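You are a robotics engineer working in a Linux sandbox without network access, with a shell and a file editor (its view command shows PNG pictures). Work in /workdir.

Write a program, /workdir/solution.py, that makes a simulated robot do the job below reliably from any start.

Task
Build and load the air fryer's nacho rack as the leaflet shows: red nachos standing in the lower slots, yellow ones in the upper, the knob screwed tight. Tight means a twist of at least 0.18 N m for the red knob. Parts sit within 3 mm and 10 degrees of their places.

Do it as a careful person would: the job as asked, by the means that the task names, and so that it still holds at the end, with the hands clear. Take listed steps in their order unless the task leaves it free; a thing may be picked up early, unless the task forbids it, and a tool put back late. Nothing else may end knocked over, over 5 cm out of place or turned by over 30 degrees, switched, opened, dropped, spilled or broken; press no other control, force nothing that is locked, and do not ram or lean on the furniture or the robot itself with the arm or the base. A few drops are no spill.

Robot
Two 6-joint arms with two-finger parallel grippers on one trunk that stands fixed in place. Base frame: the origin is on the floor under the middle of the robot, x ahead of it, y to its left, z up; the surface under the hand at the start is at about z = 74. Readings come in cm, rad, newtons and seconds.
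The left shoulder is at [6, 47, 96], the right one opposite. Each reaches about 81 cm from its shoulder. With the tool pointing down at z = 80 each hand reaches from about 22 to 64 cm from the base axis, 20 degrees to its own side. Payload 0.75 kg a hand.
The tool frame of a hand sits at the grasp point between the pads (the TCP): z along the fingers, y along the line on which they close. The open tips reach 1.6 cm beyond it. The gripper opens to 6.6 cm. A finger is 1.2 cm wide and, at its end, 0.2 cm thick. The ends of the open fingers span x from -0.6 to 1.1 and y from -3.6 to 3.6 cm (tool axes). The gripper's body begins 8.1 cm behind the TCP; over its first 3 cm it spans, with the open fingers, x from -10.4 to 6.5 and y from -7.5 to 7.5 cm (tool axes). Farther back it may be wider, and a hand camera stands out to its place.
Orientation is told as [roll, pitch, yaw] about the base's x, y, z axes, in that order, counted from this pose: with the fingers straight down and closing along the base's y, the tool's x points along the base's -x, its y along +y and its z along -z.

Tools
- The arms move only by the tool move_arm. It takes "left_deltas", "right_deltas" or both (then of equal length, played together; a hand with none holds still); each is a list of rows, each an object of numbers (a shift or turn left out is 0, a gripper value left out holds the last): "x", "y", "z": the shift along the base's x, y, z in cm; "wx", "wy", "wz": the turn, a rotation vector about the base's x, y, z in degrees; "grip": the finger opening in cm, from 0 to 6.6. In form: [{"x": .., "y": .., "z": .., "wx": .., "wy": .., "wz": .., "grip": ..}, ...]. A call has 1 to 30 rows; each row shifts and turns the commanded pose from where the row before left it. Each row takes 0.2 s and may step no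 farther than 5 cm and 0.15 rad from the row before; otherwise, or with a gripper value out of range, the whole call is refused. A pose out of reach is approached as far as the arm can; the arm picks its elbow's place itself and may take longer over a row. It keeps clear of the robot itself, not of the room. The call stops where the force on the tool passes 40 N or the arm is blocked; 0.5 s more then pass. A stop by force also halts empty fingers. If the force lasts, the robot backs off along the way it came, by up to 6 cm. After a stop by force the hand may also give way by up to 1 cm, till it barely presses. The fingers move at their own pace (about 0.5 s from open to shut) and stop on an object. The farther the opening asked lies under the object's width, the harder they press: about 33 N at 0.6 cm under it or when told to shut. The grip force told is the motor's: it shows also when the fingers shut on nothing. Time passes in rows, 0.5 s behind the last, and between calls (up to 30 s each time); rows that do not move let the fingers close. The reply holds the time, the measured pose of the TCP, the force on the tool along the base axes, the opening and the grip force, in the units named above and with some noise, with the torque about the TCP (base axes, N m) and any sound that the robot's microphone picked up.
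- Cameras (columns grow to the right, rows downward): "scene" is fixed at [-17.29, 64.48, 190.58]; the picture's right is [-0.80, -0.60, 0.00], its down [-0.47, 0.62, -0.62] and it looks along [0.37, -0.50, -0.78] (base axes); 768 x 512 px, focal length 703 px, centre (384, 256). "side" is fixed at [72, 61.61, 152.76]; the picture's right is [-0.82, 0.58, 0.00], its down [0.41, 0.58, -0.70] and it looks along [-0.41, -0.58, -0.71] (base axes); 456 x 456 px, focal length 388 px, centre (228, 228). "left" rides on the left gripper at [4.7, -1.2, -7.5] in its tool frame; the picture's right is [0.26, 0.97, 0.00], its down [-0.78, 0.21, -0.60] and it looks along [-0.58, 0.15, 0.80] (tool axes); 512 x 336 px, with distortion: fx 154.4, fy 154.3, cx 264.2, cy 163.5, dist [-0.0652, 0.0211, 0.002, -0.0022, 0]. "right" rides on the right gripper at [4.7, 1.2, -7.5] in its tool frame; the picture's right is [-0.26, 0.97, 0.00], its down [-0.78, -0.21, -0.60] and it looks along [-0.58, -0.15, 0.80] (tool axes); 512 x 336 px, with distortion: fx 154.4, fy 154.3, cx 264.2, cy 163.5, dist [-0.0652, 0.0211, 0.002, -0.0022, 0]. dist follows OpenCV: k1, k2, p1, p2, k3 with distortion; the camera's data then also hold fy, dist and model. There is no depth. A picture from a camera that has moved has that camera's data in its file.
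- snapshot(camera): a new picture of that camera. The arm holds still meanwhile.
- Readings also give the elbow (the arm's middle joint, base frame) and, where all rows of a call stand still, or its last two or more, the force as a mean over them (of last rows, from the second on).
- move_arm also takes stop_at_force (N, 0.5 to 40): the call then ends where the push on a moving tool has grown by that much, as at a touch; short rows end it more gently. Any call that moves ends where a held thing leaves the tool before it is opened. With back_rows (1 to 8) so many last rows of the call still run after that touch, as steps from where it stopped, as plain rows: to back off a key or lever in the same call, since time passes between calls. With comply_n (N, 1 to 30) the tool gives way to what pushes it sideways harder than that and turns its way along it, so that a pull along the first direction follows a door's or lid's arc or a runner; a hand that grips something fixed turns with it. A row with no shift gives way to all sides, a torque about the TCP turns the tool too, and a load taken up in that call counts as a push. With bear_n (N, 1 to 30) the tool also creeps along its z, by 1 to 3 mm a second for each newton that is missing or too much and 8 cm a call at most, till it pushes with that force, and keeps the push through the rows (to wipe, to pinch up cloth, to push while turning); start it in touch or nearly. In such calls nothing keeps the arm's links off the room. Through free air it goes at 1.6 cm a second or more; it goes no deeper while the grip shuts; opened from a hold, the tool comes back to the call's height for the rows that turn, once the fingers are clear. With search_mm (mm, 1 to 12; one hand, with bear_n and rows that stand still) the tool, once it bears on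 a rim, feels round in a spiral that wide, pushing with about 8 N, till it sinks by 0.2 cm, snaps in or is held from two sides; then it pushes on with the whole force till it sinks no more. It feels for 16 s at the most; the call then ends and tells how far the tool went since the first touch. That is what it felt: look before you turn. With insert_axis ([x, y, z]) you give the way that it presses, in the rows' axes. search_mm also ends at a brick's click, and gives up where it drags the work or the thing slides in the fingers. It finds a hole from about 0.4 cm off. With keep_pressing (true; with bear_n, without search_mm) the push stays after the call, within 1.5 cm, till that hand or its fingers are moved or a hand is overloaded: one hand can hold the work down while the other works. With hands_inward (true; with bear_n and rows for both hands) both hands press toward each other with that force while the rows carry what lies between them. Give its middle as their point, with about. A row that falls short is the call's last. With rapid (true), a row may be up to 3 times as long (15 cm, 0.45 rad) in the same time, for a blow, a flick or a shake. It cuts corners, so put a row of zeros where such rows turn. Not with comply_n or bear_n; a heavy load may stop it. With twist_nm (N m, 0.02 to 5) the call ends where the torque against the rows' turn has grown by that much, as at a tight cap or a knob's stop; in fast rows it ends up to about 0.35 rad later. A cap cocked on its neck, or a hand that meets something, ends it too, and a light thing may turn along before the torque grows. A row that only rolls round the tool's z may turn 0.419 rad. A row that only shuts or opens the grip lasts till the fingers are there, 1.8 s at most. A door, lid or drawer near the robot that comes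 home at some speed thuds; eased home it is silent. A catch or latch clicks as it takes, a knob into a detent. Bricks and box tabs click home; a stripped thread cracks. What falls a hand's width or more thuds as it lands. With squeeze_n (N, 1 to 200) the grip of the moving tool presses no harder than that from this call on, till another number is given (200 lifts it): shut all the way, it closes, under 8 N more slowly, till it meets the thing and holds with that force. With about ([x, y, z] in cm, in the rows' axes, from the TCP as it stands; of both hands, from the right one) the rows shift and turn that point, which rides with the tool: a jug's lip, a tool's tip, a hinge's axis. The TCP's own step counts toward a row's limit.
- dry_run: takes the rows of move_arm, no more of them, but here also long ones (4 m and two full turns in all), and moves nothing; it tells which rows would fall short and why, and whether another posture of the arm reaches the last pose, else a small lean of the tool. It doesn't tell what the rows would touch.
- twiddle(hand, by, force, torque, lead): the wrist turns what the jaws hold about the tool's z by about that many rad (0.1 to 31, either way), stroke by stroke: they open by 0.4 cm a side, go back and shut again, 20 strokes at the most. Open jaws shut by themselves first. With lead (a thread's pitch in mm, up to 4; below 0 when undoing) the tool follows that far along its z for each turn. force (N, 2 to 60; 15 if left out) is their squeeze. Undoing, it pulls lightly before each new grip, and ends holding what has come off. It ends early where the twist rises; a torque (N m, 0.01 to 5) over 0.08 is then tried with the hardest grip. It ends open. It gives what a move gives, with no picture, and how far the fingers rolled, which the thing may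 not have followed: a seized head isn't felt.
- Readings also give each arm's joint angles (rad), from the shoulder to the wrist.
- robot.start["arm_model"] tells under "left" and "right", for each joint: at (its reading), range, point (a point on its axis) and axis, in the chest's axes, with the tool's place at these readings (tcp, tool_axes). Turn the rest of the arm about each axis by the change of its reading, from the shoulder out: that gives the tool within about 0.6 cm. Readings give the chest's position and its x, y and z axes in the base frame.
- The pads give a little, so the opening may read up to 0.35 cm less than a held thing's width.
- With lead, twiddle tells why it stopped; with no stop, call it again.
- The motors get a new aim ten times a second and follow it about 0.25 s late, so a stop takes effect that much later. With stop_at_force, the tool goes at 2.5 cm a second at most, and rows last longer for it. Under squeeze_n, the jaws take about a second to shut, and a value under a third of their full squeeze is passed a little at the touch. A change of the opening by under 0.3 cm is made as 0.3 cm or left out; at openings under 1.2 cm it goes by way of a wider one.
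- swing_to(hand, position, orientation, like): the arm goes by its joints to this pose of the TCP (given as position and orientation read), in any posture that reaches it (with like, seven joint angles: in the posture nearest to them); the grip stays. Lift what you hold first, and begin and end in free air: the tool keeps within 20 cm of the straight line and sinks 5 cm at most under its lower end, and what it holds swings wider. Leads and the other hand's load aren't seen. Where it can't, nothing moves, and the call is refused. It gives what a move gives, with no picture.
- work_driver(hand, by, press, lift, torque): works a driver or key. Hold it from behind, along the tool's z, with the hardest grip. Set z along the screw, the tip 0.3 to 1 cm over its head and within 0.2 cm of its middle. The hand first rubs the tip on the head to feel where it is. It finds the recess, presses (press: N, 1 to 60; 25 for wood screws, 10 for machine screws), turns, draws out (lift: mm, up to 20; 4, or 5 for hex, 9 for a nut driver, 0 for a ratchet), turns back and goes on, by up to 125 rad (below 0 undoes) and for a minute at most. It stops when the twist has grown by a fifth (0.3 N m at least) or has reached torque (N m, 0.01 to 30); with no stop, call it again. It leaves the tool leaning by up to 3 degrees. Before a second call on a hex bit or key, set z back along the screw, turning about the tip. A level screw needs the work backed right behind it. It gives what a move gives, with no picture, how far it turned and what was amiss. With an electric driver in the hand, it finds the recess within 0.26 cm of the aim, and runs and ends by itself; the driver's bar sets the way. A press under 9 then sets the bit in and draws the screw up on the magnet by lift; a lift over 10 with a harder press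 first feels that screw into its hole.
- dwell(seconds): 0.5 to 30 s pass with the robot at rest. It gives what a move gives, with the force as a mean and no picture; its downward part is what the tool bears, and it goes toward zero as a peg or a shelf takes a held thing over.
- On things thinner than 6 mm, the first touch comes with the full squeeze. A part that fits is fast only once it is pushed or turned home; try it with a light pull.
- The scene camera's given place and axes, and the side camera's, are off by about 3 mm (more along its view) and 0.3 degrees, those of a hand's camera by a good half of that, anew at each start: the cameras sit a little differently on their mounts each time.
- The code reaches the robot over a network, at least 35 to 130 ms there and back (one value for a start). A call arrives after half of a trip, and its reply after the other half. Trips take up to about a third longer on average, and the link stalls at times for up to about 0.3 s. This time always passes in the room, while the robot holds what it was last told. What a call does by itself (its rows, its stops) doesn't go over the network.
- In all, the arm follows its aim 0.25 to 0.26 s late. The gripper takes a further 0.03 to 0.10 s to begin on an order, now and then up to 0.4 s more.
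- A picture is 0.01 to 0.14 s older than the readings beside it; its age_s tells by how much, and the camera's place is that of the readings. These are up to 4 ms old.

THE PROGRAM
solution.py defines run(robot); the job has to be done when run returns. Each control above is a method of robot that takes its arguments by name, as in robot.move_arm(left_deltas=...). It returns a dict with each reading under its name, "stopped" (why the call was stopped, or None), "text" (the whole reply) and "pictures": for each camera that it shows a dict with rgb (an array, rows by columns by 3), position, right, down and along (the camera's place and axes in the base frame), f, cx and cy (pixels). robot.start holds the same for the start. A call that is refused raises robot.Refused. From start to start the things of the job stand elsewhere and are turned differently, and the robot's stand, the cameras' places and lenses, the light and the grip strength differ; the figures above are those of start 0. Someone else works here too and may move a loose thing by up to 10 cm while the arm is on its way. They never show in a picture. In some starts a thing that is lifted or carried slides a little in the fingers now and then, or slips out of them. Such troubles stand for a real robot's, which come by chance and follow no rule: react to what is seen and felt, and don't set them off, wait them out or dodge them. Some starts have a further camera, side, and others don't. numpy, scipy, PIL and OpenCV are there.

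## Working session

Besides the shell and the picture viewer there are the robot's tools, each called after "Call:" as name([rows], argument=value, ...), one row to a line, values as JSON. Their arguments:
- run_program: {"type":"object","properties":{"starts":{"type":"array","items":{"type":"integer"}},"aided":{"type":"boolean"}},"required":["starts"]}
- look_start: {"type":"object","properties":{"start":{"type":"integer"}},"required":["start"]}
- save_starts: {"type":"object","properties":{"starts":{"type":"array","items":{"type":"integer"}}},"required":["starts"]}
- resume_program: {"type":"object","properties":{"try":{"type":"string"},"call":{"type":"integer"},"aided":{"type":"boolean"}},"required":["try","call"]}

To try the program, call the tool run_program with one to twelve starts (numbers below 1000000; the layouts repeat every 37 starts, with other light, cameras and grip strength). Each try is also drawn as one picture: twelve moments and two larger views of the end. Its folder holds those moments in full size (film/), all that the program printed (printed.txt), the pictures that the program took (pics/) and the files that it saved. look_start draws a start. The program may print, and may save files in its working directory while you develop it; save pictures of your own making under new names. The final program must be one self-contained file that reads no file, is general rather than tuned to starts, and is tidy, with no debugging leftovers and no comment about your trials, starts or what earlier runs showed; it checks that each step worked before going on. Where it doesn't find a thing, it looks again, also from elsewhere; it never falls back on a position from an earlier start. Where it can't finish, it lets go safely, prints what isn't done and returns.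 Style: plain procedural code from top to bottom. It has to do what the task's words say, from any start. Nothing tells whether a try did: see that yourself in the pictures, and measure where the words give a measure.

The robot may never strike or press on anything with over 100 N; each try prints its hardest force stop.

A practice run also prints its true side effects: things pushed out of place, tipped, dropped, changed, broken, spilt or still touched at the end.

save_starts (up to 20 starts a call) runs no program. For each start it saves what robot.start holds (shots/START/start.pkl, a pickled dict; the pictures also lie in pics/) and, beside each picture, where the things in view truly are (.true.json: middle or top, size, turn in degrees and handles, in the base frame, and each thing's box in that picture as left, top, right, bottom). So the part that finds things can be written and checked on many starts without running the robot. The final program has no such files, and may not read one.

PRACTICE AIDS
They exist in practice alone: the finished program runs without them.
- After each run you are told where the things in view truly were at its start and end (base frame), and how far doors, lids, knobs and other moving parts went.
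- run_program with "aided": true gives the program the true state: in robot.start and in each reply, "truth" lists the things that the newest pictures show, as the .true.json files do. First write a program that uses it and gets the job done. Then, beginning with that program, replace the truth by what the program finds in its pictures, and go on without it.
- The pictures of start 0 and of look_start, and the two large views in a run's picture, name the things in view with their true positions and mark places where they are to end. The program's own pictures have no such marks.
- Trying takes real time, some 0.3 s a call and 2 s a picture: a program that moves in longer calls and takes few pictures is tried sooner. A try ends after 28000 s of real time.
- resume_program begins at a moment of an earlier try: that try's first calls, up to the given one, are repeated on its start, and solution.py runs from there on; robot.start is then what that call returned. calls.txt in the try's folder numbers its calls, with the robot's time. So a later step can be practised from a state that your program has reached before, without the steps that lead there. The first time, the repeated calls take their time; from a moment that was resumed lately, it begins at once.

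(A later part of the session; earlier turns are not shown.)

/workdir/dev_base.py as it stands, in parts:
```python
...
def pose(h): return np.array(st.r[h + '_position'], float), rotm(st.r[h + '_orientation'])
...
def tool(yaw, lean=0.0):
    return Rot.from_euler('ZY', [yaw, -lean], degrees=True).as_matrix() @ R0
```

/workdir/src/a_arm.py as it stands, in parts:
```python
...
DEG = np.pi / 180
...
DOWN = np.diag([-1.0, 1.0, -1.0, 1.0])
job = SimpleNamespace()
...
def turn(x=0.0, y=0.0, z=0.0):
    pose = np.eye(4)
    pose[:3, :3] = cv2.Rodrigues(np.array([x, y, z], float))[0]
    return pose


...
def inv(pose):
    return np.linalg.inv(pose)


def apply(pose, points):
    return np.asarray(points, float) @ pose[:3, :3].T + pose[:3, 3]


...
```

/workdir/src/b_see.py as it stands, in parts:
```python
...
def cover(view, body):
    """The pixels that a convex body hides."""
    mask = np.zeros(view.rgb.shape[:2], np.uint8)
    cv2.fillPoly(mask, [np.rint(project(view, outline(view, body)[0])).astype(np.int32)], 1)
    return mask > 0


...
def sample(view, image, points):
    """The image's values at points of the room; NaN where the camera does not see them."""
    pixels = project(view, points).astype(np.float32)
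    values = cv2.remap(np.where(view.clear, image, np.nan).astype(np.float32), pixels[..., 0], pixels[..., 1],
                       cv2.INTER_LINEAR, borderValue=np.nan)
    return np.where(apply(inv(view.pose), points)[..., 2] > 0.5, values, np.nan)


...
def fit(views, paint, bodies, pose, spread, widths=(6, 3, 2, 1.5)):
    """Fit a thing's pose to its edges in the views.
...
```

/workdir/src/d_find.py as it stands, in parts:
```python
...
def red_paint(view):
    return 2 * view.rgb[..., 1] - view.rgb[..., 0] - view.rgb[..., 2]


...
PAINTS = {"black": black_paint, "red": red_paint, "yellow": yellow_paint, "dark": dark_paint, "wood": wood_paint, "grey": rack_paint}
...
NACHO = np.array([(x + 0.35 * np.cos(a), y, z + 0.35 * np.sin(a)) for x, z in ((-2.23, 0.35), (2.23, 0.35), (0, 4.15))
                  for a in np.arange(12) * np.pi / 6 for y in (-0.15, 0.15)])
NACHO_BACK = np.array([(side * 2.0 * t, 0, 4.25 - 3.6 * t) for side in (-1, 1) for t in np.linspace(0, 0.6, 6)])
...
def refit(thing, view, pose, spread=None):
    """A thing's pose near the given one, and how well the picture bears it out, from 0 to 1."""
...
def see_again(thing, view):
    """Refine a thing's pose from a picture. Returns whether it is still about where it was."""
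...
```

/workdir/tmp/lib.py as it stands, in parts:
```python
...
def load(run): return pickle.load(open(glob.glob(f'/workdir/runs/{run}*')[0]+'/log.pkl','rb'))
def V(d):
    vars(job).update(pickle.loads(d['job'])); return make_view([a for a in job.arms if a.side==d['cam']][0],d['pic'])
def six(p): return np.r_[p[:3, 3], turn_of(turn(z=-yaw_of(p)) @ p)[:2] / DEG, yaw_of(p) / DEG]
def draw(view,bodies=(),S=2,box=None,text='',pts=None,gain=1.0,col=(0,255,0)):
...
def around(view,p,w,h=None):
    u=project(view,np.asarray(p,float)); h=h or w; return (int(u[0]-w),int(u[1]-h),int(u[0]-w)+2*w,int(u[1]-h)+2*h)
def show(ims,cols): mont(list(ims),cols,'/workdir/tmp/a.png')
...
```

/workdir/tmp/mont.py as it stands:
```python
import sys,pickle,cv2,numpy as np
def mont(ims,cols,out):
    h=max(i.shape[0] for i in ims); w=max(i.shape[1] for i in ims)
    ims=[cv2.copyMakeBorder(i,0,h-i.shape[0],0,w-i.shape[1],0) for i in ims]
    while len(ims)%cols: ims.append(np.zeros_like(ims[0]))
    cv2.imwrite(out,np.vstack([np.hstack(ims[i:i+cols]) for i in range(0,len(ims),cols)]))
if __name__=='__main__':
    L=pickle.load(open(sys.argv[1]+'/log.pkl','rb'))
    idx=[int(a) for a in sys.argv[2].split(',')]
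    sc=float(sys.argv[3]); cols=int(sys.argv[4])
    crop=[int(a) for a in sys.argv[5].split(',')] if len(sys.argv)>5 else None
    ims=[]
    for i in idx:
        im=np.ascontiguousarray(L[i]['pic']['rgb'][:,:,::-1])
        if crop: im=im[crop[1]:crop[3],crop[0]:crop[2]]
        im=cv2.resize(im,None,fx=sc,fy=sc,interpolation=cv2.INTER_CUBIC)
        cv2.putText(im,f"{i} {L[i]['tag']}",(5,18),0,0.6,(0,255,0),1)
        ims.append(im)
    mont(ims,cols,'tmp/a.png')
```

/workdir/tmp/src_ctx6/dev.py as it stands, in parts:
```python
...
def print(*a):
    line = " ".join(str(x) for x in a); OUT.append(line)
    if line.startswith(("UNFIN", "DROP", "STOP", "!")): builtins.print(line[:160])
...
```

```bash
cd /workdir; cat tmp/t2.py; for s in 3 16; do echo == $s; grep -n -E "chroma|slot|inspect|UNFIN|^stand|^nacho" runs/038_start$s/out.txt | tail -75 | cut -c1-200; done
```

```text
from lib import *
run=sys.argv[1]; ns=[int(x) for x in sys.argv[2].split(',')]
L=pickle.load(open(f'/workdir/runs/{run}/log.pkl','rb'))
ims=[]
for n in ns:
    d=min(L,key=lambda d:abs(d['n']-n)); v=V(d)
    ims.append(draw(v,[],S=3,box=(150,20,390,230),text=f"{d['n']} {d['tag'][:30]}"))
show(ims,int(sys.argv[3]) if len(sys.argv)>3 else 2)
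== 3
287:  chroma 31
288:  chroma -41
289:  chroma 25
290:stand left [54.66 36.06 73.89 -0.01 -0.02 -1.35] ['red', 'yellow', 'red', 'red', 'yellow', 'yellow', 'red', 'yellow']
310:  chroma 23
311:  chroma -40
312:  chroma 30
313:  chroma 28
314:  chroma -45
315:  chroma -42
316:  chroma 33
317:  chroma -48
318:stand right [ 49.95 -34.1   74.02   0.01  -0.01  -1.97] ['yellow', 'red', 'yellow', 'yellow', 'red', 'red', 'yellow', 'red']
320:nacho 211 left red stand 0 -> 3 lean 0 cost 3.1
346:nacho 240 left red stand 2 -> 2 lean 0 cost 3.9
371:nacho 266 left red stand 3 -> 4 lean 0 cost 4.9
398:nacho 294 left red stand 6 -> 1 lean 0 cost 5.7
427:nacho 324 right red stand 1 -> 5 lean 0 cost 2.8
454:nacho 355 right red stand 4 -> 6 lean 0 cost 3.9
482:nacho 384 right red stand 5 -> 7 lean 0 cost 5.5
521:nacho 422 right red stand 7 -> 0 lean 6 cost 15.1
554:  chroma -41
555:  chroma -39
556:  chroma -39
557:  chroma -42
558:  chroma -41
559:  chroma -43
560:  chroma -37
561:  chroma -36
563:  slot red [-0.26  0.03  0.02 -0.43  0.07 -0.38]
565:  slot red [-0.15 -0.    0.01  0.66 -0.37  0.1 ]
567:  slot red [ 0.06 -0.02  0.   -0.95 -0.02 -0.67]
569:  slot red [-0.02  0.04 -0.   -0.07  0.15  0.71]
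571:  slot red [-0.02  0.08  0.    0.21  0.25 -0.87]
573:  slot red [-0.04 -0.01  0.   -0.02 -0.17 -0.47]
575:  slot red [-0.12  0.04  0.01 -0.98 -0.01  0.11]
577:  slot red [-0.05  0.02  0.02 -0.5  -0.19 -0.9 ]
578:inspect 461 3 [0.27 0.15 0.07 0.04 0.09 0.05 0.13 0.05] [-0.16, -0.11, 0.02, -0.04, 0.02, -0.11, -0.16, -0.04] [-86.0, 100.0, 95.0]
579:nacho 461 right red rack 0 -> 0 lean 6 cost 17.3
609:  chroma -49
610:  chroma -25
611:  chroma -23
612:  chroma -20
613:  chroma -38
614:  chroma -44
615:  chroma -37
616:  chroma -40
618:  slot red [ 0.05 -0.04  0.01 -0.65  0.05 -0.32]
620:  slot red [-0.21  0.07  0.   -5.22  0.04  0.69]
622:  slot red None
623:  slot None [ 0. -0.  0.  0.  0. -0.]
625:  slot red [-0.05  0.02 -0.01 -6.41  0.42 -0.23]
627:  slot red [-0.07 -0.02  0.01 -6.74  0.07 -0.1 ]
629:  slot red [-0.19  0.05  0.01 -0.51 -0.13  0.4 ]
631:  slot red [-0.05 -0.    0.01 -0.9  -0.02 -0.43]
632:inspect 498 3 [0.06 0.22  inf 0.   0.05 0.07 0.19 0.05] [0.16, -0.25, 0.02, -0.08, 0.02, -0.08, -0.14, 0.0] [-85.0, 100.0, 99.0]
636:  chroma 0
637:  chroma 33
638:  chroma 2
639:  chroma 1
640:  chroma 32
641:  chroma 29
642:  chroma 3
643:  chroma 29
644:stand left [50.39 36.04 73.84  0.05 -0.1  -1.23] [None, 'yellow', None, None, 'yellow', 'yellow', None, 'yellow']
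648:  chroma 36
649:  chroma 0
650:  chroma 33
651:  chroma 28
652:  chroma 1
653:  chroma 1
654:  chroma 32
655:  chroma -2
656:stand right [ 49.58 -34.12  73.95   0.    -0.07  -2.2 ] ['yellow', None, 'yellow', 'yellow', None, None, 'yellow', None]
657:UNFINISHED a red nacho is missing 513
== 16
343:  chroma -44
344:stand right [ 57.79 -29.77  73.87  -0.01  -0.01   7.08] ['yellow', 'red', 'yellow', 'yellow', 'red', 'red', 'yellow', 'red']
359:nacho 262 right red stand 1 -> 6 lean 14 cost 17.1
385:nacho 290 right red stand 4 -> 7 lean 20 cost 23.9
412:nacho 318 left red rack 6 -> 4 lean 0 cost 3.1
437:nacho 347 right red stand 5 -> 6 lean 14 cost 17.2
459:nacho 371 left red rack 6 -> 5 lean 0 cost 4.7
484:nacho 400 right red stand 7 -> 6 lean 14 cost 17.3
505:nacho 423 left red stand 0 -> 3 lean 0 cost 4.3
533:nacho 453 left red stand 2 -> 2 lean 0 cost 5.3
558:nacho 480 left red stand 3 -> 0 lean 10 cost 19.3
581:nacho 505 left red stand 6 -> 1 lean 12 cost 19.9
617:  chroma -47
618:  chroma -51
619:  chroma -60
620:  chroma -58
621:  chroma -50
622:  chroma -58
623:  chroma -23
624:  chroma -47
626:  slot red [-0.15 -0.03  0.01  0.47 -0.24 -0.06]
628:  slot red [-0.17  0.03 -0.01 -0.5   0.04 -0.28]
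630:  slot red [-0.05  0.01 -0.   -0.58 -0.19  0.18]
632:  slot red [ 0.1  -0.03 -0.    0.18 -0.14 -0.88]
634:  slot red [-0.07  0.01 -0.01  7.14 -0.34  0.31]
636:  slot red [-0.03  0.02 -0.01 -5.35  0.14  0.19]
638:  slot red [-0.15 -0.01 -0.01  5.37 -0.46  0.34]
640:  slot red [0.11 0.06 0.01 0.4  0.34 0.48]
641:inspect 548 3 [0.15 0.17 0.05 0.1  0.07 0.04 0.15 0.12] [-0.24, -0.18, -0.04, 0.13, 0.0, 0.02, -0.11, 0.13] [-137.0, -141.0, -85.0]
960:nacho 994 right yellow stand 0 -> 4 lean 12 cost 15.4
984:nacho 1021 right yellow stand 2 -> 5 lean 12 cost 15.5
1009:nacho 1047 left yellow rack 4 -> 2 lean 0 cost 3.4
1032:nacho 1073 right yellow stand 3 -> 4 lean 12 cost 15.5
1058:nacho 1101 left yellow rack 5 -> 3 lean 10 cost 13.1
1082:nacho 1127 right yellow stand 6 -> 5 lean 12 cost 15.6
1106:nacho 1153 left yellow stand 1 -> 1 lean 0 cost 4.7
1131:nacho 1181 left yellow stand 4 -> 0 lean 2 cost 7.3
1159:nacho 1211 left yellow stand 5 -> 6 lean 12 cost 15.0
1183:nacho 1237 left yellow stand 7 -> 7 lean 12 cost 15.9
1215:  chroma 38
1216:  chroma 37
1217:  chroma 36
1218:  chroma 35
1219:  chroma 5
1220:  chroma 5
1221:  chroma 33
1222:  chroma 33
1224:  slot yellow [-0.05  0.06 -0.02 -0.11  0.04 -0.45]
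1226:  slot yellow [ 0.09  0.11 -0.01  1.24 -0.07 -0.45]
1228:  slot yellow [-0.14 -0.08 -0.01  2.74  0.4  -0.22]
1230:  slot yellow [-0.37  0.04 -0.01 -3.64  0.22 -0.28]
1231:  slot None [ 0.  0.  0.  0.  0. -0.]
1232:  slot None [ 0. -0.  0.  0.  0.  0.]
1234:  slot yellow [-0.05 -0.02 -0.01  0.64 -0.39  0.63]
1236:  slot yellow [-0.21 -0.01 -0.    0.21 -0.08  0.04]
1237:inspect 1276 3 [0.08 0.14 0.16 0.37 0.   0.   0.05 0.21] [-0.08, 0.11, None, None, None, None, -0.05, -0.26] [-147.0, -148.0, -58.0]
1241:  chroma 3
1242:  chroma 0
1243:  chroma 2
1244:  chroma 2
1245:  chroma 0
1246:  chroma 2
1247:  chroma 3
1248:  chroma -1
1249:stand left [ 51.25  48.29  73.89  -0.2   -0.04 -12.14] [None, None, None, None, None, None, None, None]
1253:  chroma 1
1254:  chroma 1
1255:  chroma 2
1256:  chroma 3
1257:  chroma 1
1258:  chroma 2
1259:  chroma 3
1260:  chroma -2
1261:stand right [ 51.05 -30.55  73.83  -0.09   0.04   7.84] [None, None, None, None, None, None, None, None]
1262:UNFINISHED a yellow nacho is missing 1290
```

```bash
cd /workdir; cat > tmp/v1.py <<'E'
from lib import *
ims=[]
for run,n0 in (('038_start3',498),('038_start16',1276)):
    L=pickle.load(open(f'/workdir/runs/{run}/log.pkl','rb'))
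    D=[d for d in L if d['n']<=n0 and 'inspect' in d['tag'] and 'locate' not in d['tag']][-3:]
    for d in D:
        v=V(d); tier=job.tier; ok=see_again(tier,v)
        pts=np.concatenate([apply(tier.pose@s,NACHO_BACK) for s in tier.slots])
        ims.append(draw(v,[],S=3,box=around(v,apply(tier.pose,(0,0,2)),90,80),text=f"{d['n']} {ok}",pts=pts))
show(ims,3)
E
cd tmp && python3 v1.py
```

```text
(no output)
```

View /workdir/tmp/a.png

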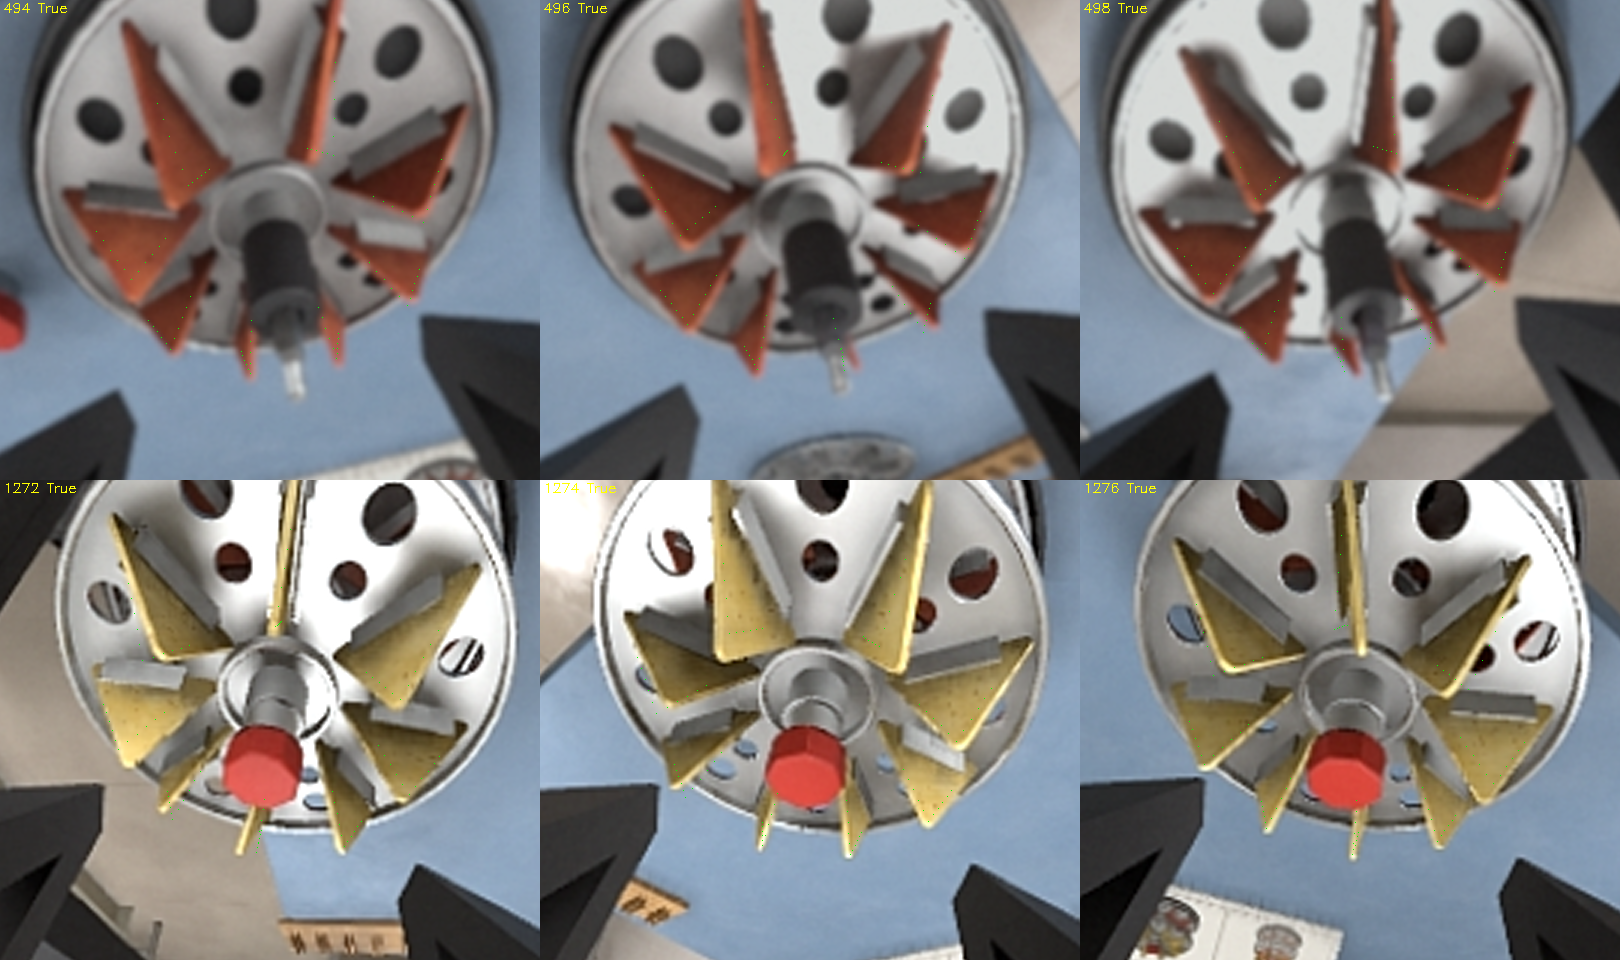

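```bash
cd /workdir; cat > tmp/v1.py <<'E'
from lib import *
ims=[]
for run,n0,ks in (('038_start3',498,(2,3)),('038_start16',1276,(4,5))):
    L=pickle.load(open(f'/workdir/runs/{run}/log.pkl','rb'))
    D=[d for d in L if d['n']<=n0 and 'inspect' in d['tag'] and 'locate' not in d['tag']][-3:]
    for d in D:
        v=V(d); tier=job.tier; p0=tier.pose; ok=see_again(tier,v)
        print(d['n'],six(p0),six(tier.pose),refit(tier,v,tier.pose)[1],six(v.tool@DOWN), v.pose[:3,3]-tier.pose[:3,3])
        for k in range(8): print('  ',k,sample(v,red_paint(v),apply(tier.pose@tier.slots[k],NACHO_BACK)[None]).round())
        pts=np.concatenate([apply(tier.pose@tier.slots[k],NACHO_BACK) for k in ks])
        ims.append(draw(v,[],S=4,box=around(v,apply(tier.pose,(0,0,2)),66,66),text=f"{d['n']} {ok}",pts=pts))
show(ims,3)
E
cd tmp && python3 v1.py
```

```text
494 [37.17 -1.09 74.97 -0.08  0.46  8.6 ] [37.21 -1.08 74.98  0.14  0.    8.8 ] 0.6987577639751553 [ 31.92  -0.56  87.53  -1.02 -31.09  -9.65] [-12.91   3.11  16.57]
   0 [[-55. -56. -52. -49. -33. -10. -55. -60. -62. -62. -56. -52.]]
   1 [[-12. -29. -42. -46. -48. -43. -12. -47. -52. -47. -45. -41.]]
   2 [[-12. -36. -41. -45. -41. -35. -12. -49. -51. -46. -43. -37.]]
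   3 [[ -3.  -5. -26. -54. -58. -47.  -3.  -3.  -4.  -5. -17. -32.]]
   4 [[-46. -46. -43. -39. -40. -38. -46. -46. -49. -47. -47. -45.]]
   5 [[-59. -51. -48. -47. -43. -41. -59. -59. -52. -48. -48. -45.]]
   6 [[-40. -45. -42. -41. -37. -34. -40. -40. -40. -37. -34. -34.]]
   7 [[-45. -53. -48. -46. -34. -11. -45. -48. -47. -44. -38. -36.]]
496 [37.21 -1.08 74.98  0.14  0.    8.8 ] [37.2  -1.05 75.02  0.57  0.35  8.97] 0.8099547511312218 [ 34.23  -5.18  87.79   1.04 -29.47  56.02] [ -8.28 -10.    17.05]
   0 [[-59. -57. -52. -44. -37. -37. -59. -58. -53. -49. -45. -42.]]
   1 [[-2. -4. -3. -4. -4. -4. -2. -4. -6. -8. -7. -5.]]
   2 [[ -5.  -8. -12. -14. -14. -18.  -5. -26. -48. -49. -40. -36.]]
   3 [[ -8. -19. -27. -30. -28. -35.  -8. -42. -46. -39. -36. -34.]]
   4 [[ -5. -34. -46. -41. -36. -33.  -5. -12. -16.  -5. -19. -28.]]
   5 [[-49. -48. -47. -46. -45. -43. -49. -45. -43. -42. -43. -39.]]
   6 [[-46. -39. -37. -35. -34. -31. -46. -47. -50. -48. -46. -43.]]
   7 [[-46. -44. -40. -39. -39. -38. -46. -42. -40. -37. -38. -40.]]
498 [37.2  -1.05 75.02  0.57  0.35  8.97] [37.16 -1.07 75.03 -0.11 -0.43  8.47] 0.7556561085972852 [ 39.93  -5.62  87.15   1.19 -30.51 120.51] [  5.82 -11.94  16.26]
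   0 [[-50. -49. -47. -43. -37. -31. -50. -46. -43. -41. -38. -36.]]
   1 [[-22. -44. -43. -39. -37. -33. -22. -25. -25. -27. -25. -23.]]
   2 [[ -7. -25. -41. -31.  -3.  -1.  -7.  -9. -13. -15. -18. -21.]]
   3 [[ -6.  -7.  -9. -12. -11. -16.  -6. -11. -21. -34. -45. -49.]]
   4 [[ -6. -17. -21. -32. -31. -24.  -6. -38. -43. -43. -39. -38.]]
   5 [[-11. -44. -38. -35. -33. -31. -11. -29. -35. -43. -38. -35.]]
   6 [[-33. -39. -34. -29. -28. -25. -33. -34. -32. -30. -33. -30.]]
   7 [[-44. -38. -36. -35. -32. -29. -44. -40. -35. -37. -33. -33.]]
1272 [43.89  6.35 80.79 -0.45  0.26 32.5 ] [43.88  6.39 80.82 -0.1   0.42 32.47] 0.8050008994423459 [  45.68   11.22   93.27   -0.82  -30.89 -112.01] [ 3.74 12.34 16.29]
   0 [[47. 45. 42. 39. 35. 32. 47. 40. 42. 42. 34. 34.]]
   1 [[41. 39. 35. 32. 30. 26. 41. 39. 35. 35. 35. 31.]]
   2 [[ 3. 14. 49. 31. 31. 28.  3.  2.  5.  6. 15. 22.]]
   3 [[31. 50. 51. 49. 48. 46. 31. 26. 29. 26. 29. 28.]]
   4 [[ 1.  3.  4.  7.  9. 16.  1.  5. 23. 37. 36. 31.]]
   5 [[   0.    3.   10.   22.  -15. -125.    0.    2.    3.    3.    4.    8.]]
   6 [[37. 38. 33. 33. 32. 27. 37. 32. 29. 28. 27. 26.]]
   7 [[31. 35. 35. 33. 29. 24. 31. 31. 34. 27. 27. 25.]]
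1274 [43.88  6.39 80.82 -0.1   0.42 32.47] [43.86  6.42 80.89 -0.34 -0.31 32.63] 0.739889705882353 [ 40.35  10.19  93.45   1.09 -29.52 -47.04] [-9.53  8.54 16.55]
   0 [[57. 53. 46. 45. 41. 36. 57. 48. 47. 49. 43. 38.]]
   1 [[50. 40. 37. 41. 36. 29. 50. 43. 43. 43. 38. 38.]]
   2 [[40. 39. 39. 34. 30. 29. 40. 40. 40. 36. 34. 33.]]
   3 [[41. 42. 41. 42. 42. 40. 41. 43. 42. 43. 46. 46.]]
   4 [[ 2. 17. 32. 29. 28. 24.  2.  1. -1. -2.  4. 11.]]
   5 [[-0.  1.  4.  2.  8. 18. -0.  2. 33. 34. 29. 26.]]
   6 [[ 22.  37.  35.  31.  24. -92.  22.  35.  40.  40.  35.  30.]]
   7 [[38. 47. 47. 43. 40. 31. 38. 35. 32. 30. 28. 28.]]
1276 [43.86  6.42 80.89 -0.34 -0.31 32.63] [43.89  6.39 80.84 -0.08 -0.81 32.42] 0.8005036877136176 [ 38.62   4.83  93.14   1.03 -30.24  18.07] [-12.18  -5.02  16.19]
   0 [[  35.   34.   34.   30.  -12. -135.   35.   37.   37.   33.   35.   34.]]
   1 [[39. 35. 35. 34. 29. 27. 39. 39. 37. 38. 36. 33.]]
   2 [[39. 40. 39. 38. 36. 32. 39. 39. 37. 36. 38. 35.]]
   3 [[  1.  23.  39.  23.  29.  23.   1.  -1. -17.   5.  10.  17.]]
   4 [[ 2.  0.  1.  2.  2.  6.  2.  4. 11. 17. 21. 21.]]
   5 [[ 3. 27. 55. 34. 28. 26.  3.  2.  6. 12. 19. 29.]]
   6 [[40. 36. 34. 34. 35. 29. 40. 29. 35. 35. 35. 32.]]
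   7 [[35. 45. 45. 40. 37. 35. 35. 34. 32. 30. 25. 26.]]
```

View /workdir/tmp/a.png

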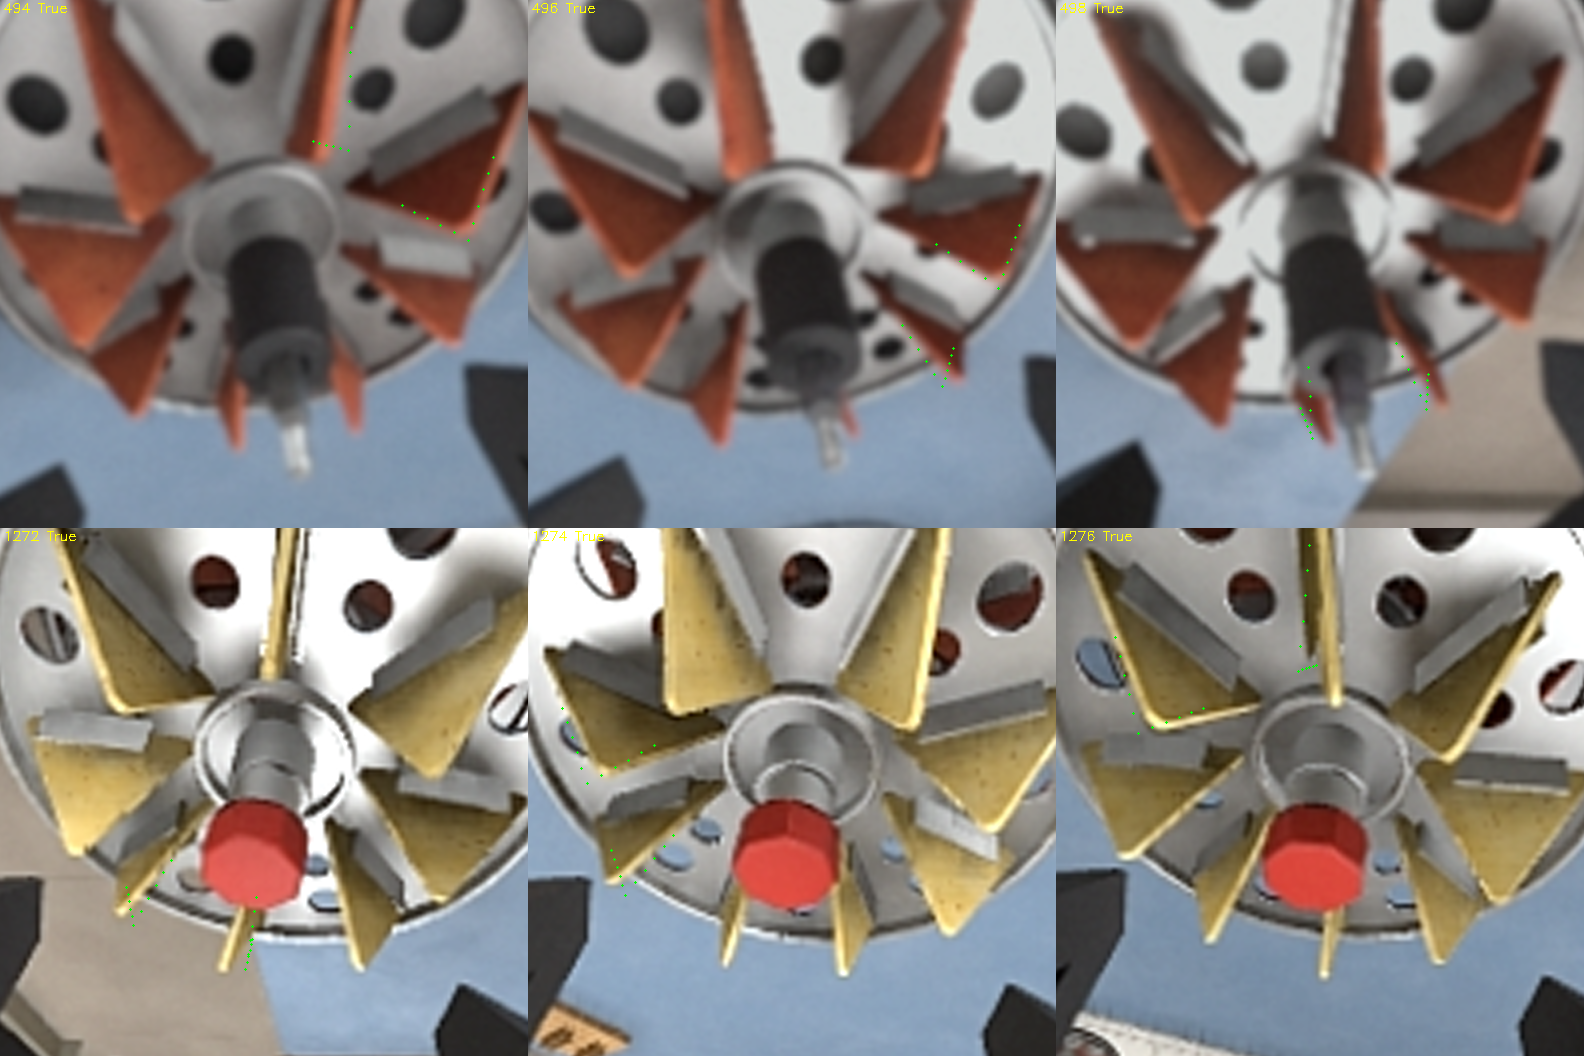

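```bash
cd /workdir; cat > tmp/v2.py <<'E'
from lib import *
for run,n0,col in (('038_start3',461,'red'),('038_start3',498,'red'),('038_start16',548,'red'),('038_start16',1276,'yellow')):
    L=pickle.load(open(f'/workdir/runs/{run}/log.pkl','rb'))
    D=[d for d in L if d['n']<=n0 and 'inspect' in d['tag'] and 'locate' not in d['tag']][-3:]
    views=[]
    for d in D:
        v=V(d); tier=job.tier; ok=see_again(tier,v); v.pose=inv(tier.pose)@v.pose; views.append(v)
    T=D[-1]['truth']; T=T['things'] if isinstance(T,dict) else T
    print(run,n0)
    for t in T: print('   ',{k:v for k,v in t.items() if k not in('box',)})
    for k,slot in enumerate(tier.slots):
        res=[]
        for lean in (-9,0,9):
            def paint(view):
                im=PAINTS[col](view)
                for j,o in enumerate(tier.slots):
                    if j!=k: im[cover(view,apply(o,NACHO))]=np.nan
                return im
            p,share,count=fit(views,paint,[NACHO],slot@turn(x=lean*DEG),(0.4,0.1,0.03,0.08,0.02,0.02),(5,3,2,1.5))
            res.append((count,share,six(inv(slot)@p)))
        c,s,x=max(res,key=lambda r:r[0]); print(k,c,round(s,2),x,[r[0] for r in res])
E
cd tmp && python3 v2.py
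```

```text
038_start3 461
    {'name': 'black drip pan', 'centre': [37.6, -1.3, 79.1], 'size': [18.0, 18.0, 10.1], 'yaw': -86.0, 'tilt': 0, 'foot_top_z': [74.0, 84.1]}
    {'name': 'round slotted rack', 'centre': [59.2, 21.0, 75.0], 'size': [17.0, 16.9, 2.1], 'yaw': 100.0, 'tilt': 0, 'foot_top_z': [74.0, 76.1]}
    {'name': 'round slotted rack', 'centre': [37.6, -1.3, 76.1], 'size': [17.0, 16.9, 2.1], 'yaw': 95.0, 'tilt': 0, 'foot_top_z': [75.1, 77.2]}
    {'name': 'black riser', 'centre': [37.7, -1.3, 79.0], 'size': [2.7, 2.7, 3.6], 'yaw': -117.0, 'tilt': 0, 'foot_top_z': [77.2, 80.8]}
    {'name': 'red chilli nacho', 'centre': [33.5, 2.0, 77.7], 'size': [5.2, 0.3, 4.5], 'yaw': -40.0, 'tilt': 0, 'foot_top_z': [75.4, 79.9]}
    {'name': 'red chilli nacho', 'centre': [37.1, 4.0, 77.7], 'size': [5.2, 0.3, 4.5], 'yaw': -85.0, 'tilt': 0, 'foot_top_z': [75.4, 79.9]}
    {'name': 'red chilli nacho', 'centre': [32.3, -1.8, 77.7], 'size': [5.2, 0.3, 4.5], 'yaw': 6.0, 'tilt': 0, 'foot_top_z': [75.4, 79.9]}
    {'name': 'red chilli nacho', 'centre': [40.9, 2.7, 77.7], 'size': [5.2, 0.3, 4.5], 'yaw': -129.0, 'tilt': 0, 'foot_top_z': [75.4, 79.9]}
    {'name': 'red chilli nacho', 'centre': [34.3, -5.3, 77.7], 'size': [5.2, 0.3, 4.5], 'yaw': -131.0, 'tilt': 0, 'foot_top_z': [75.4, 79.9]}
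    {'name': 'red chilli nacho', 'centre': [38.2, -6.4, 77.7], 'size': [5.2, 0.3, 4.5], 'yaw': -85.0, 'tilt': 0, 'foot_top_z': [75.4, 79.9]}
    {'name': 'red chilli nacho', 'centre': [41.7, -4.6, 77.7], 'size': [5.2, 0.3, 4.5], 'yaw': -42.0, 'tilt': 0, 'foot_top_z': [75.4, 79.9]}
    {'name': 'red chilli nacho', 'centre': [42.7, -0.7, 77.7], 'size': [5.2, 0.3, 4.5], 'yaw': -175.0, 'tilt': 0, 'foot_top_z': [75.4, 79.9]}
    {'name': 'yellow corn nacho', 'centre': [42.8, 36.3, 77.5], 'size': [5.2, 0.3, 4.5], 'yaw': -91.0, 'tilt': 0, 'foot_top_z': [75.2, 79.7]}
    {'name': 'yellow corn nacho', 'centre': [52.1, 36.2, 77.5], 'size': [5.2, 0.3, 4.5], 'yaw': -91.0, 'tilt': 0, 'foot_top_z': [75.2, 79.7]}
    {'name': 'yellow corn nacho', 'centre': [55.2, 36.1, 77.5], 'size': [5.2, 0.3, 4.5], 'yaw': -91.0, 'tilt': 0, 'foot_top_z': [75.2, 79.7]}
    {'name': 'yellow corn nacho', 'centre': [61.4, 36.0, 77.5], 'size': [5.2, 0.3, 4.5], 'yaw': -91.0, 'tilt': 0, 'foot_top_z': [75.2, 79.7]}
0 50 0.51 [-0.27  0.01  0.02 -1.09  0.04 -0.23] [50, 48, 47]
1 41 0.46 [-0.15  0.03  0.01  1.47 -0.09  0.26] [37, 39, 41]
2 48 0.45 [ 0.07 -0.05  0.01 -1.68  0.03 -0.53] [48, 48, 48]
3 61 0.51 [-0.01 -0.01 -0.   -1.03  0.16  0.68] [56, 61, 58]
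4 73 0.56 [-0.03  0.12  0.02  1.01  0.12 -1.23] [59, 70, 73]
5 83 0.63 [-0.07 -0.1   0.02 -1.8   0.08  0.92] [83, 76, 82]
6 69 0.53 [-0.13  0.07  0.02 -0.18  0.05  0.22] [60, 66, 69]
7 50 0.42 [-0.03  0.02  0.02 -0.46 -0.19 -0.97] [44, 50, 36]
038_start3 498
    {'name': 'black drip pan', 'centre': [37.6, -1.3, 79.1], 'size': [18.0, 18.0, 10.1], 'yaw': -85.0, 'tilt': 0, 'foot_top_z': [74.0, 84.1]}
    {'name': 'round slotted rack', 'centre': [59.2, 21.0, 75.0], 'size': [17.0, 16.9, 2.1], 'yaw': 100.0, 'tilt': 0, 'foot_top_z': [74.0, 76.1]}
    {'name': 'round slotted rack', 'centre': [37.6, -1.2, 76.1], 'size': [17.0, 16.9, 2.1], 'yaw': 99.0, 'tilt': 0, 'foot_top_z': [75.1, 77.2]}
    {'name': 'black riser', 'centre': [37.6, -1.2, 79.0], 'size': [2.7, 2.7, 3.6], 'yaw': -113.0, 'tilt': 0, 'foot_top_z': [77.2, 80.8]}
    {'name': 'red chilli nacho', 'centre': [33.2, 1.6, 77.7], 'size': [5.2, 0.3, 4.5], 'yaw': -36.0, 'tilt': 9, 'foot_top_z': [75.4, 79.9]}
    {'name': 'red chilli nacho', 'centre': [36.5, 4.0, 77.7], 'size': [5.2, 0.3, 4.5], 'yaw': -81.0, 'tilt': 9, 'foot_top_z': [75.4, 79.9]}
    {'name': 'red chilli nacho', 'centre': [32.4, -2.3, 77.7], 'size': [5.2, 0.3, 4.5], 'yaw': 9.0, 'tilt': 9, 'foot_top_z': [75.4, 79.9]}
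    {'name': 'red chilli nacho', 'centre': [40.4, 3.0, 77.7], 'size': [5.2, 0.3, 4.5], 'yaw': -126.0, 'tilt': 9, 'foot_top_z': [75.4, 79.9]}
    {'name': 'red chilli nacho', 'centre': [34.8, -5.6, 77.7], 'size': [5.2, 0.3, 4.5], 'yaw': -126.0, 'tilt': 9, 'foot_top_z': [75.4, 79.9]}
    {'name': 'red chilli nacho', 'centre': [38.4, -6.3, 77.7], 'size': [5.2, 0.3, 4.5], 'yaw': -81.0, 'tilt': 0, 'foot_top_z': [75.4, 79.9]}
    {'name': 'red chilli nacho', 'centre': [41.9, -4.3, 77.7], 'size': [5.2, 0.3, 4.5], 'yaw': -36.0, 'tilt': 0, 'foot_top_z': [75.4, 79.9]}
    {'name': 'red chilli nacho', 'centre': [43.0, -0.4, 77.7], 'size': [5.2, 0.3, 4.5], 'yaw': -172.0, 'tilt': 0, 'foot_top_z': [75.4, 79.9]}
    {'name': 'yellow corn nacho', 'centre': [42.8, 36.3, 77.5], 'size': [5.2, 0.3, 4.5], 'yaw': -91.0, 'tilt': 0, 'foot_top_z': [75.2, 79.7]}
    {'name': 'yellow corn nacho', 'centre': [52.1, 36.2, 77.5], 'size': [5.2, 0.3, 4.5], 'yaw': -91.0, 'tilt': 0, 'foot_top_z': [75.2, 79.7]}
    {'name': 'yellow corn nacho', 'centre': [55.2, 36.1, 77.5], 'size': [5.2, 0.3, 4.5], 'yaw': -91.0, 'tilt': 0, 'foot_top_z': [75.2, 79.7]}
    {'name': 'yellow corn nacho', 'centre': [61.4, 36.0, 77.5], 'size': [5.2, 0.3, 4.5], 'yaw': -91.0, 'tilt': 0, 'foot_top_z': [75.2, 79.7]}
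0 52 0.53 [ 0.04 -0.1   0.02 -2.1   0.26 -0.44] [52, 50, 48]
1 41 0.47 [-0.19 -0.03  0.02 -8.17 -0.2   0.3 ] [41, 40, 15]
2 43 0.39 [ 0.05 -0.08  0.02 -8.47  0.06 -0.28] [43, 40, 14]
3 62 0.51 [-0.08 -0.1   0.02 -9.06  0.39  0.05] [62, 57, 27]
4 69 0.52 [-0.04  0.01 -0.01 -6.84  0.21 -0.05] [66, 69, 25]
5 77 0.58 [-0.06 -0.08  0.02 -8.05 -0.18  0.29] [77, 75, 28]
6 68 0.53 [-0.19  0.01  0.   -1.24 -0.07  0.59] [68, 62, 68]
7 63 0.54 [-0.04  0.08  0.02  0.5  -0.31 -0.47] [59, 58, 63]
038_start16 548
    {'name': 'black drip pan', 'centre': [44.8, 7.4, 79.1], 'size': [18.0, 18.0, 10.1], 'yaw': -137.0, 'tilt': 0, 'foot_top_z': [74.0, 84.1]}
    {'name': 'round slotted rack', 'centre': [44.8, 7.4, 76.1], 'size': [17.0, 16.9, 2.1], 'yaw': -141.0, 'tilt': 0, 'foot_top_z': [75.1, 77.2]}
    {'name': 'round slotted rack', 'centre': [53.2, -13.0, 75.0], 'size': [17.0, 16.9, 2.1], 'yaw': -85.0, 'tilt': 0, 'foot_top_z': [74.0, 76.1]}
    {'name': 'black riser', 'centre': [44.8, 7.4, 79.0], 'size': [2.7, 2.7, 3.6], 'yaw': 105.0, 'tilt': 0, 'foot_top_z': [77.2, 80.8]}
    {'name': 'red chilli nacho', 'centre': [45.4, 12.8, 77.7], 'size': [5.2, 0.3, 4.5], 'yaw': 82.0, 'tilt': 0, 'foot_top_z': [75.4, 79.9]}
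    {'name': 'red chilli nacho', 'centre': [48.9, 10.7, 77.7], 'size': [5.2, 0.3, 4.5], 'yaw': -142.0, 'tilt': 0, 'foot_top_z': [75.4, 79.9]}
    {'name': 'red chilli nacho', 'centre': [47.9, 3.4, 77.7], 'size': [5.2, 0.3, 4.5], 'yaw': 129.0, 'tilt': 0, 'foot_top_z': [75.4, 79.9]}
    {'name': 'red chilli nacho', 'centre': [49.9, 6.9, 77.7], 'size': [5.2, 0.3, 4.5], 'yaw': 174.0, 'tilt': 0, 'foot_top_z': [75.4, 79.9]}
    {'name': 'red chilli nacho', 'centre': [41.7, 11.7, 77.7], 'size': [5.2, 0.3, 4.5], 'yaw': -51.0, 'tilt': 9, 'foot_top_z': [75.4, 79.9]}
    {'name': 'red chilli nacho', 'centre': [44.2, 2.0, 77.7], 'size': [5.2, 0.3, 4.5], 'yaw': -97.0, 'tilt': 0, 'foot_top_z': [75.4, 79.9]}
    {'name': 'red chilli nacho', 'centre': [39.5, 7.8, 77.7], 'size': [5.2, 0.3, 4.5], 'yaw': -6.0, 'tilt': 9, 'foot_top_z': [75.4, 79.9]}
    {'name': 'red chilli nacho', 'centre': [40.5, 4.5, 77.7], 'size': [5.2, 0.3, 4.5], 'yaw': -141.0, 'tilt': 9, 'foot_top_z': [75.4, 79.9]}
    {'name': 'yellow corn nacho', 'centre': [44.6, 49.4, 77.5], 'size': [5.2, 0.3, 4.5], 'yaw': -103.0, 'tilt': 0, 'foot_top_z': [75.2, 79.7]}
    {'name': 'yellow corn nacho', 'centre': [53.6, 47.3, 77.5], 'size': [5.2, 0.3, 4.5], 'yaw': -103.0, 'tilt': 0, 'foot_top_z': [75.2, 79.7]}
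    {'name': 'yellow corn nacho', 'centre': [56.7, 46.7, 77.5], 'size': [5.2, 0.3, 4.5], 'yaw': -103.0, 'tilt': 0, 'foot_top_z': [75.2, 79.7]}
    {'name': 'yellow corn nacho', 'centre': [62.7, 45.3, 77.5], 'size': [5.2, 0.3, 4.5], 'yaw': -103.0, 'tilt': 0, 'foot_top_z': [75.2, 79.7]}
0 67 0.68 [-0.15 -0.03  0.01  0.43 -0.2   0.01] [65, 67, 63]
1 64 0.64 [-0.17  0.05  0.   -0.2   0.04 -0.23] [60, 63, 64]
2 65 0.59 [-0.06 -0.03  0.01 -1.39 -0.17 -0.28] [65, 62, 64]
3 85 0.66 [ 0.11 -0.01 -0.01  0.49 -0.17 -0.71] [78, 83, 85]
4 96 0.69 [-0.08  0.02 -0.    7.75 -0.37  0.63] [37, 95, 96]
5 83 0.58 [-0.03 -0.04 -0.01 -8.05 -0.33  0.51] [83, 80, 40]
6 84 0.65 [-0.11  0.12  0.    9.72  0.05 -0.06] [33, 83, 84]
7 66 0.58 [0.11 0.07 0.   0.6  0.27 0.45] [59, 66, 64]
038_start16 1276
    {'name': 'black drip pan', 'centre': [43.7, 6.0, 79.1], 'size': [18.0, 18.0, 10.1], 'yaw': -147.0, 'tilt': 0, 'foot_top_z': [74.0, 84.1]}
    {'name': 'round slotted rack', 'centre': [43.6, 5.9, 76.1], 'size': [17.0, 16.9, 2.1], 'yaw': -148.0, 'tilt': 0, 'foot_top_z': [75.1, 77.2]}
    {'name': 'round slotted rack', 'centre': [43.7, 6.0, 81.8], 'size': [17.0, 16.9, 2.1], 'yaw': -58.0, 'tilt': 0, 'foot_top_z': [80.8, 82.9]}
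    {'name': 'black riser', 'centre': [43.7, 6.0, 79.0], 'size': [2.7, 2.7, 3.6], 'yaw': 99.0, 'tilt': 0, 'foot_top_z': [77.2, 80.8]}
    {'name': 'red chilli nacho', 'centre': [44.9, 11.2, 77.7], 'size': [5.2, 0.3, 4.5], 'yaw': 77.0, 'tilt': 0, 'foot_top_z': [75.4, 79.9]}
    {'name': 'red chilli nacho', 'centre': [48.1, 8.5, 77.7], 'size': [5.2, 0.3, 4.5], 'yaw': -148.0, 'tilt': 9, 'foot_top_z': [75.4, 79.9]}
    {'name': 'red chilli nacho', 'centre': [46.6, 1.8, 77.7], 'size': [5.2, 0.3, 4.5], 'yaw': 122.0, 'tilt': 9, 'foot_top_z': [75.4, 79.9]}
    {'name': 'red chilli nacho', 'centre': [48.5, 4.9, 77.7], 'size': [5.2, 0.3, 4.5], 'yaw': 167.0, 'tilt': 0, 'foot_top_z': [75.4, 79.9]}
    {'name': 'red chilli nacho', 'centre': [41.0, 10.2, 77.7], 'size': [5.2, 0.3, 4.5], 'yaw': -58.0, 'tilt': 0, 'foot_top_z': [75.4, 79.9]}
    {'name': 'red chilli nacho', 'centre': [42.5, 0.6, 77.7], 'size': [5.2, 0.3, 4.5], 'yaw': -103.0, 'tilt': 0, 'foot_top_z': [75.4, 79.9]}
    {'name': 'red chilli nacho', 'centre': [38.8, 7.1, 77.7], 'size': [5.2, 0.3, 4.5], 'yaw': -13.0, 'tilt': 0, 'foot_top_z': [75.4, 79.9]}
    {'name': 'red chilli nacho', 'centre': [39.4, 3.2, 77.7], 'size': [5.2, 0.3, 4.5], 'yaw': -148.0, 'tilt': 0, 'foot_top_z': [75.4, 79.9]}
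    {'name': 'yellow corn nacho', 'centre': [44.8, 11.3, 83.4], 'size': [5.2, 0.3, 4.5], 'yaw': 77.0, 'tilt': 1, 'foot_top_z': [81.1, 85.6]}
    {'name': 'yellow corn nacho', 'centre': [48.1, 8.8, 83.4], 'size': [5.2, 0.3, 4.5], 'yaw': -149.0, 'tilt': 0, 'foot_top_z': [81.1, 85.6]}
    {'name': 'yellow corn nacho', 'centre': [46.4, 1.5, 83.4], 'size': [5.2, 0.3, 4.5], 'yaw': 122.0, 'tilt': 0, 'foot_top_z': [81.1, 85.6]}
    {'name': 'yellow corn nacho', 'centre': [48.6, 4.8, 83.4], 'size': [5.2, 0.3, 4.5], 'yaw': 167.0, 'tilt': 0, 'foot_top_z': [81.1, 85.6]}
0 55 0.5 [-0.04  0.09 -0.02  0.26 -0.08 -0.56] [46, 55, 50]
1 82 0.66 [ 0.08  0.19 -0.    2.43 -0.1  -1.31] [68, 82, 72]
2 71 0.52 [-0.19  0.01  0.    9.29  0.02  1.19] [40, 70, 71]
3 72 0.55 [-0.38  0.05 -0.02 -4.01  0.1  -0.82] [68, 72, 48]
4 87 0.66 [-0.41  0.03 -0.    9.75  0.15  1.4 ] [24, 33, 87]
5 56 0.49 [-0.09  0.07  0.02 10.97  0.02  0.36] [12, 55, 56]
6 63 0.62 [-0.04  0.   -0.01  1.13 -0.52  0.83] [56, 60, 63]
7 48 0.48 [-0.21 -0.04 -0.   -0.39 -0.02 -0.05] [48, 46, 46]
```

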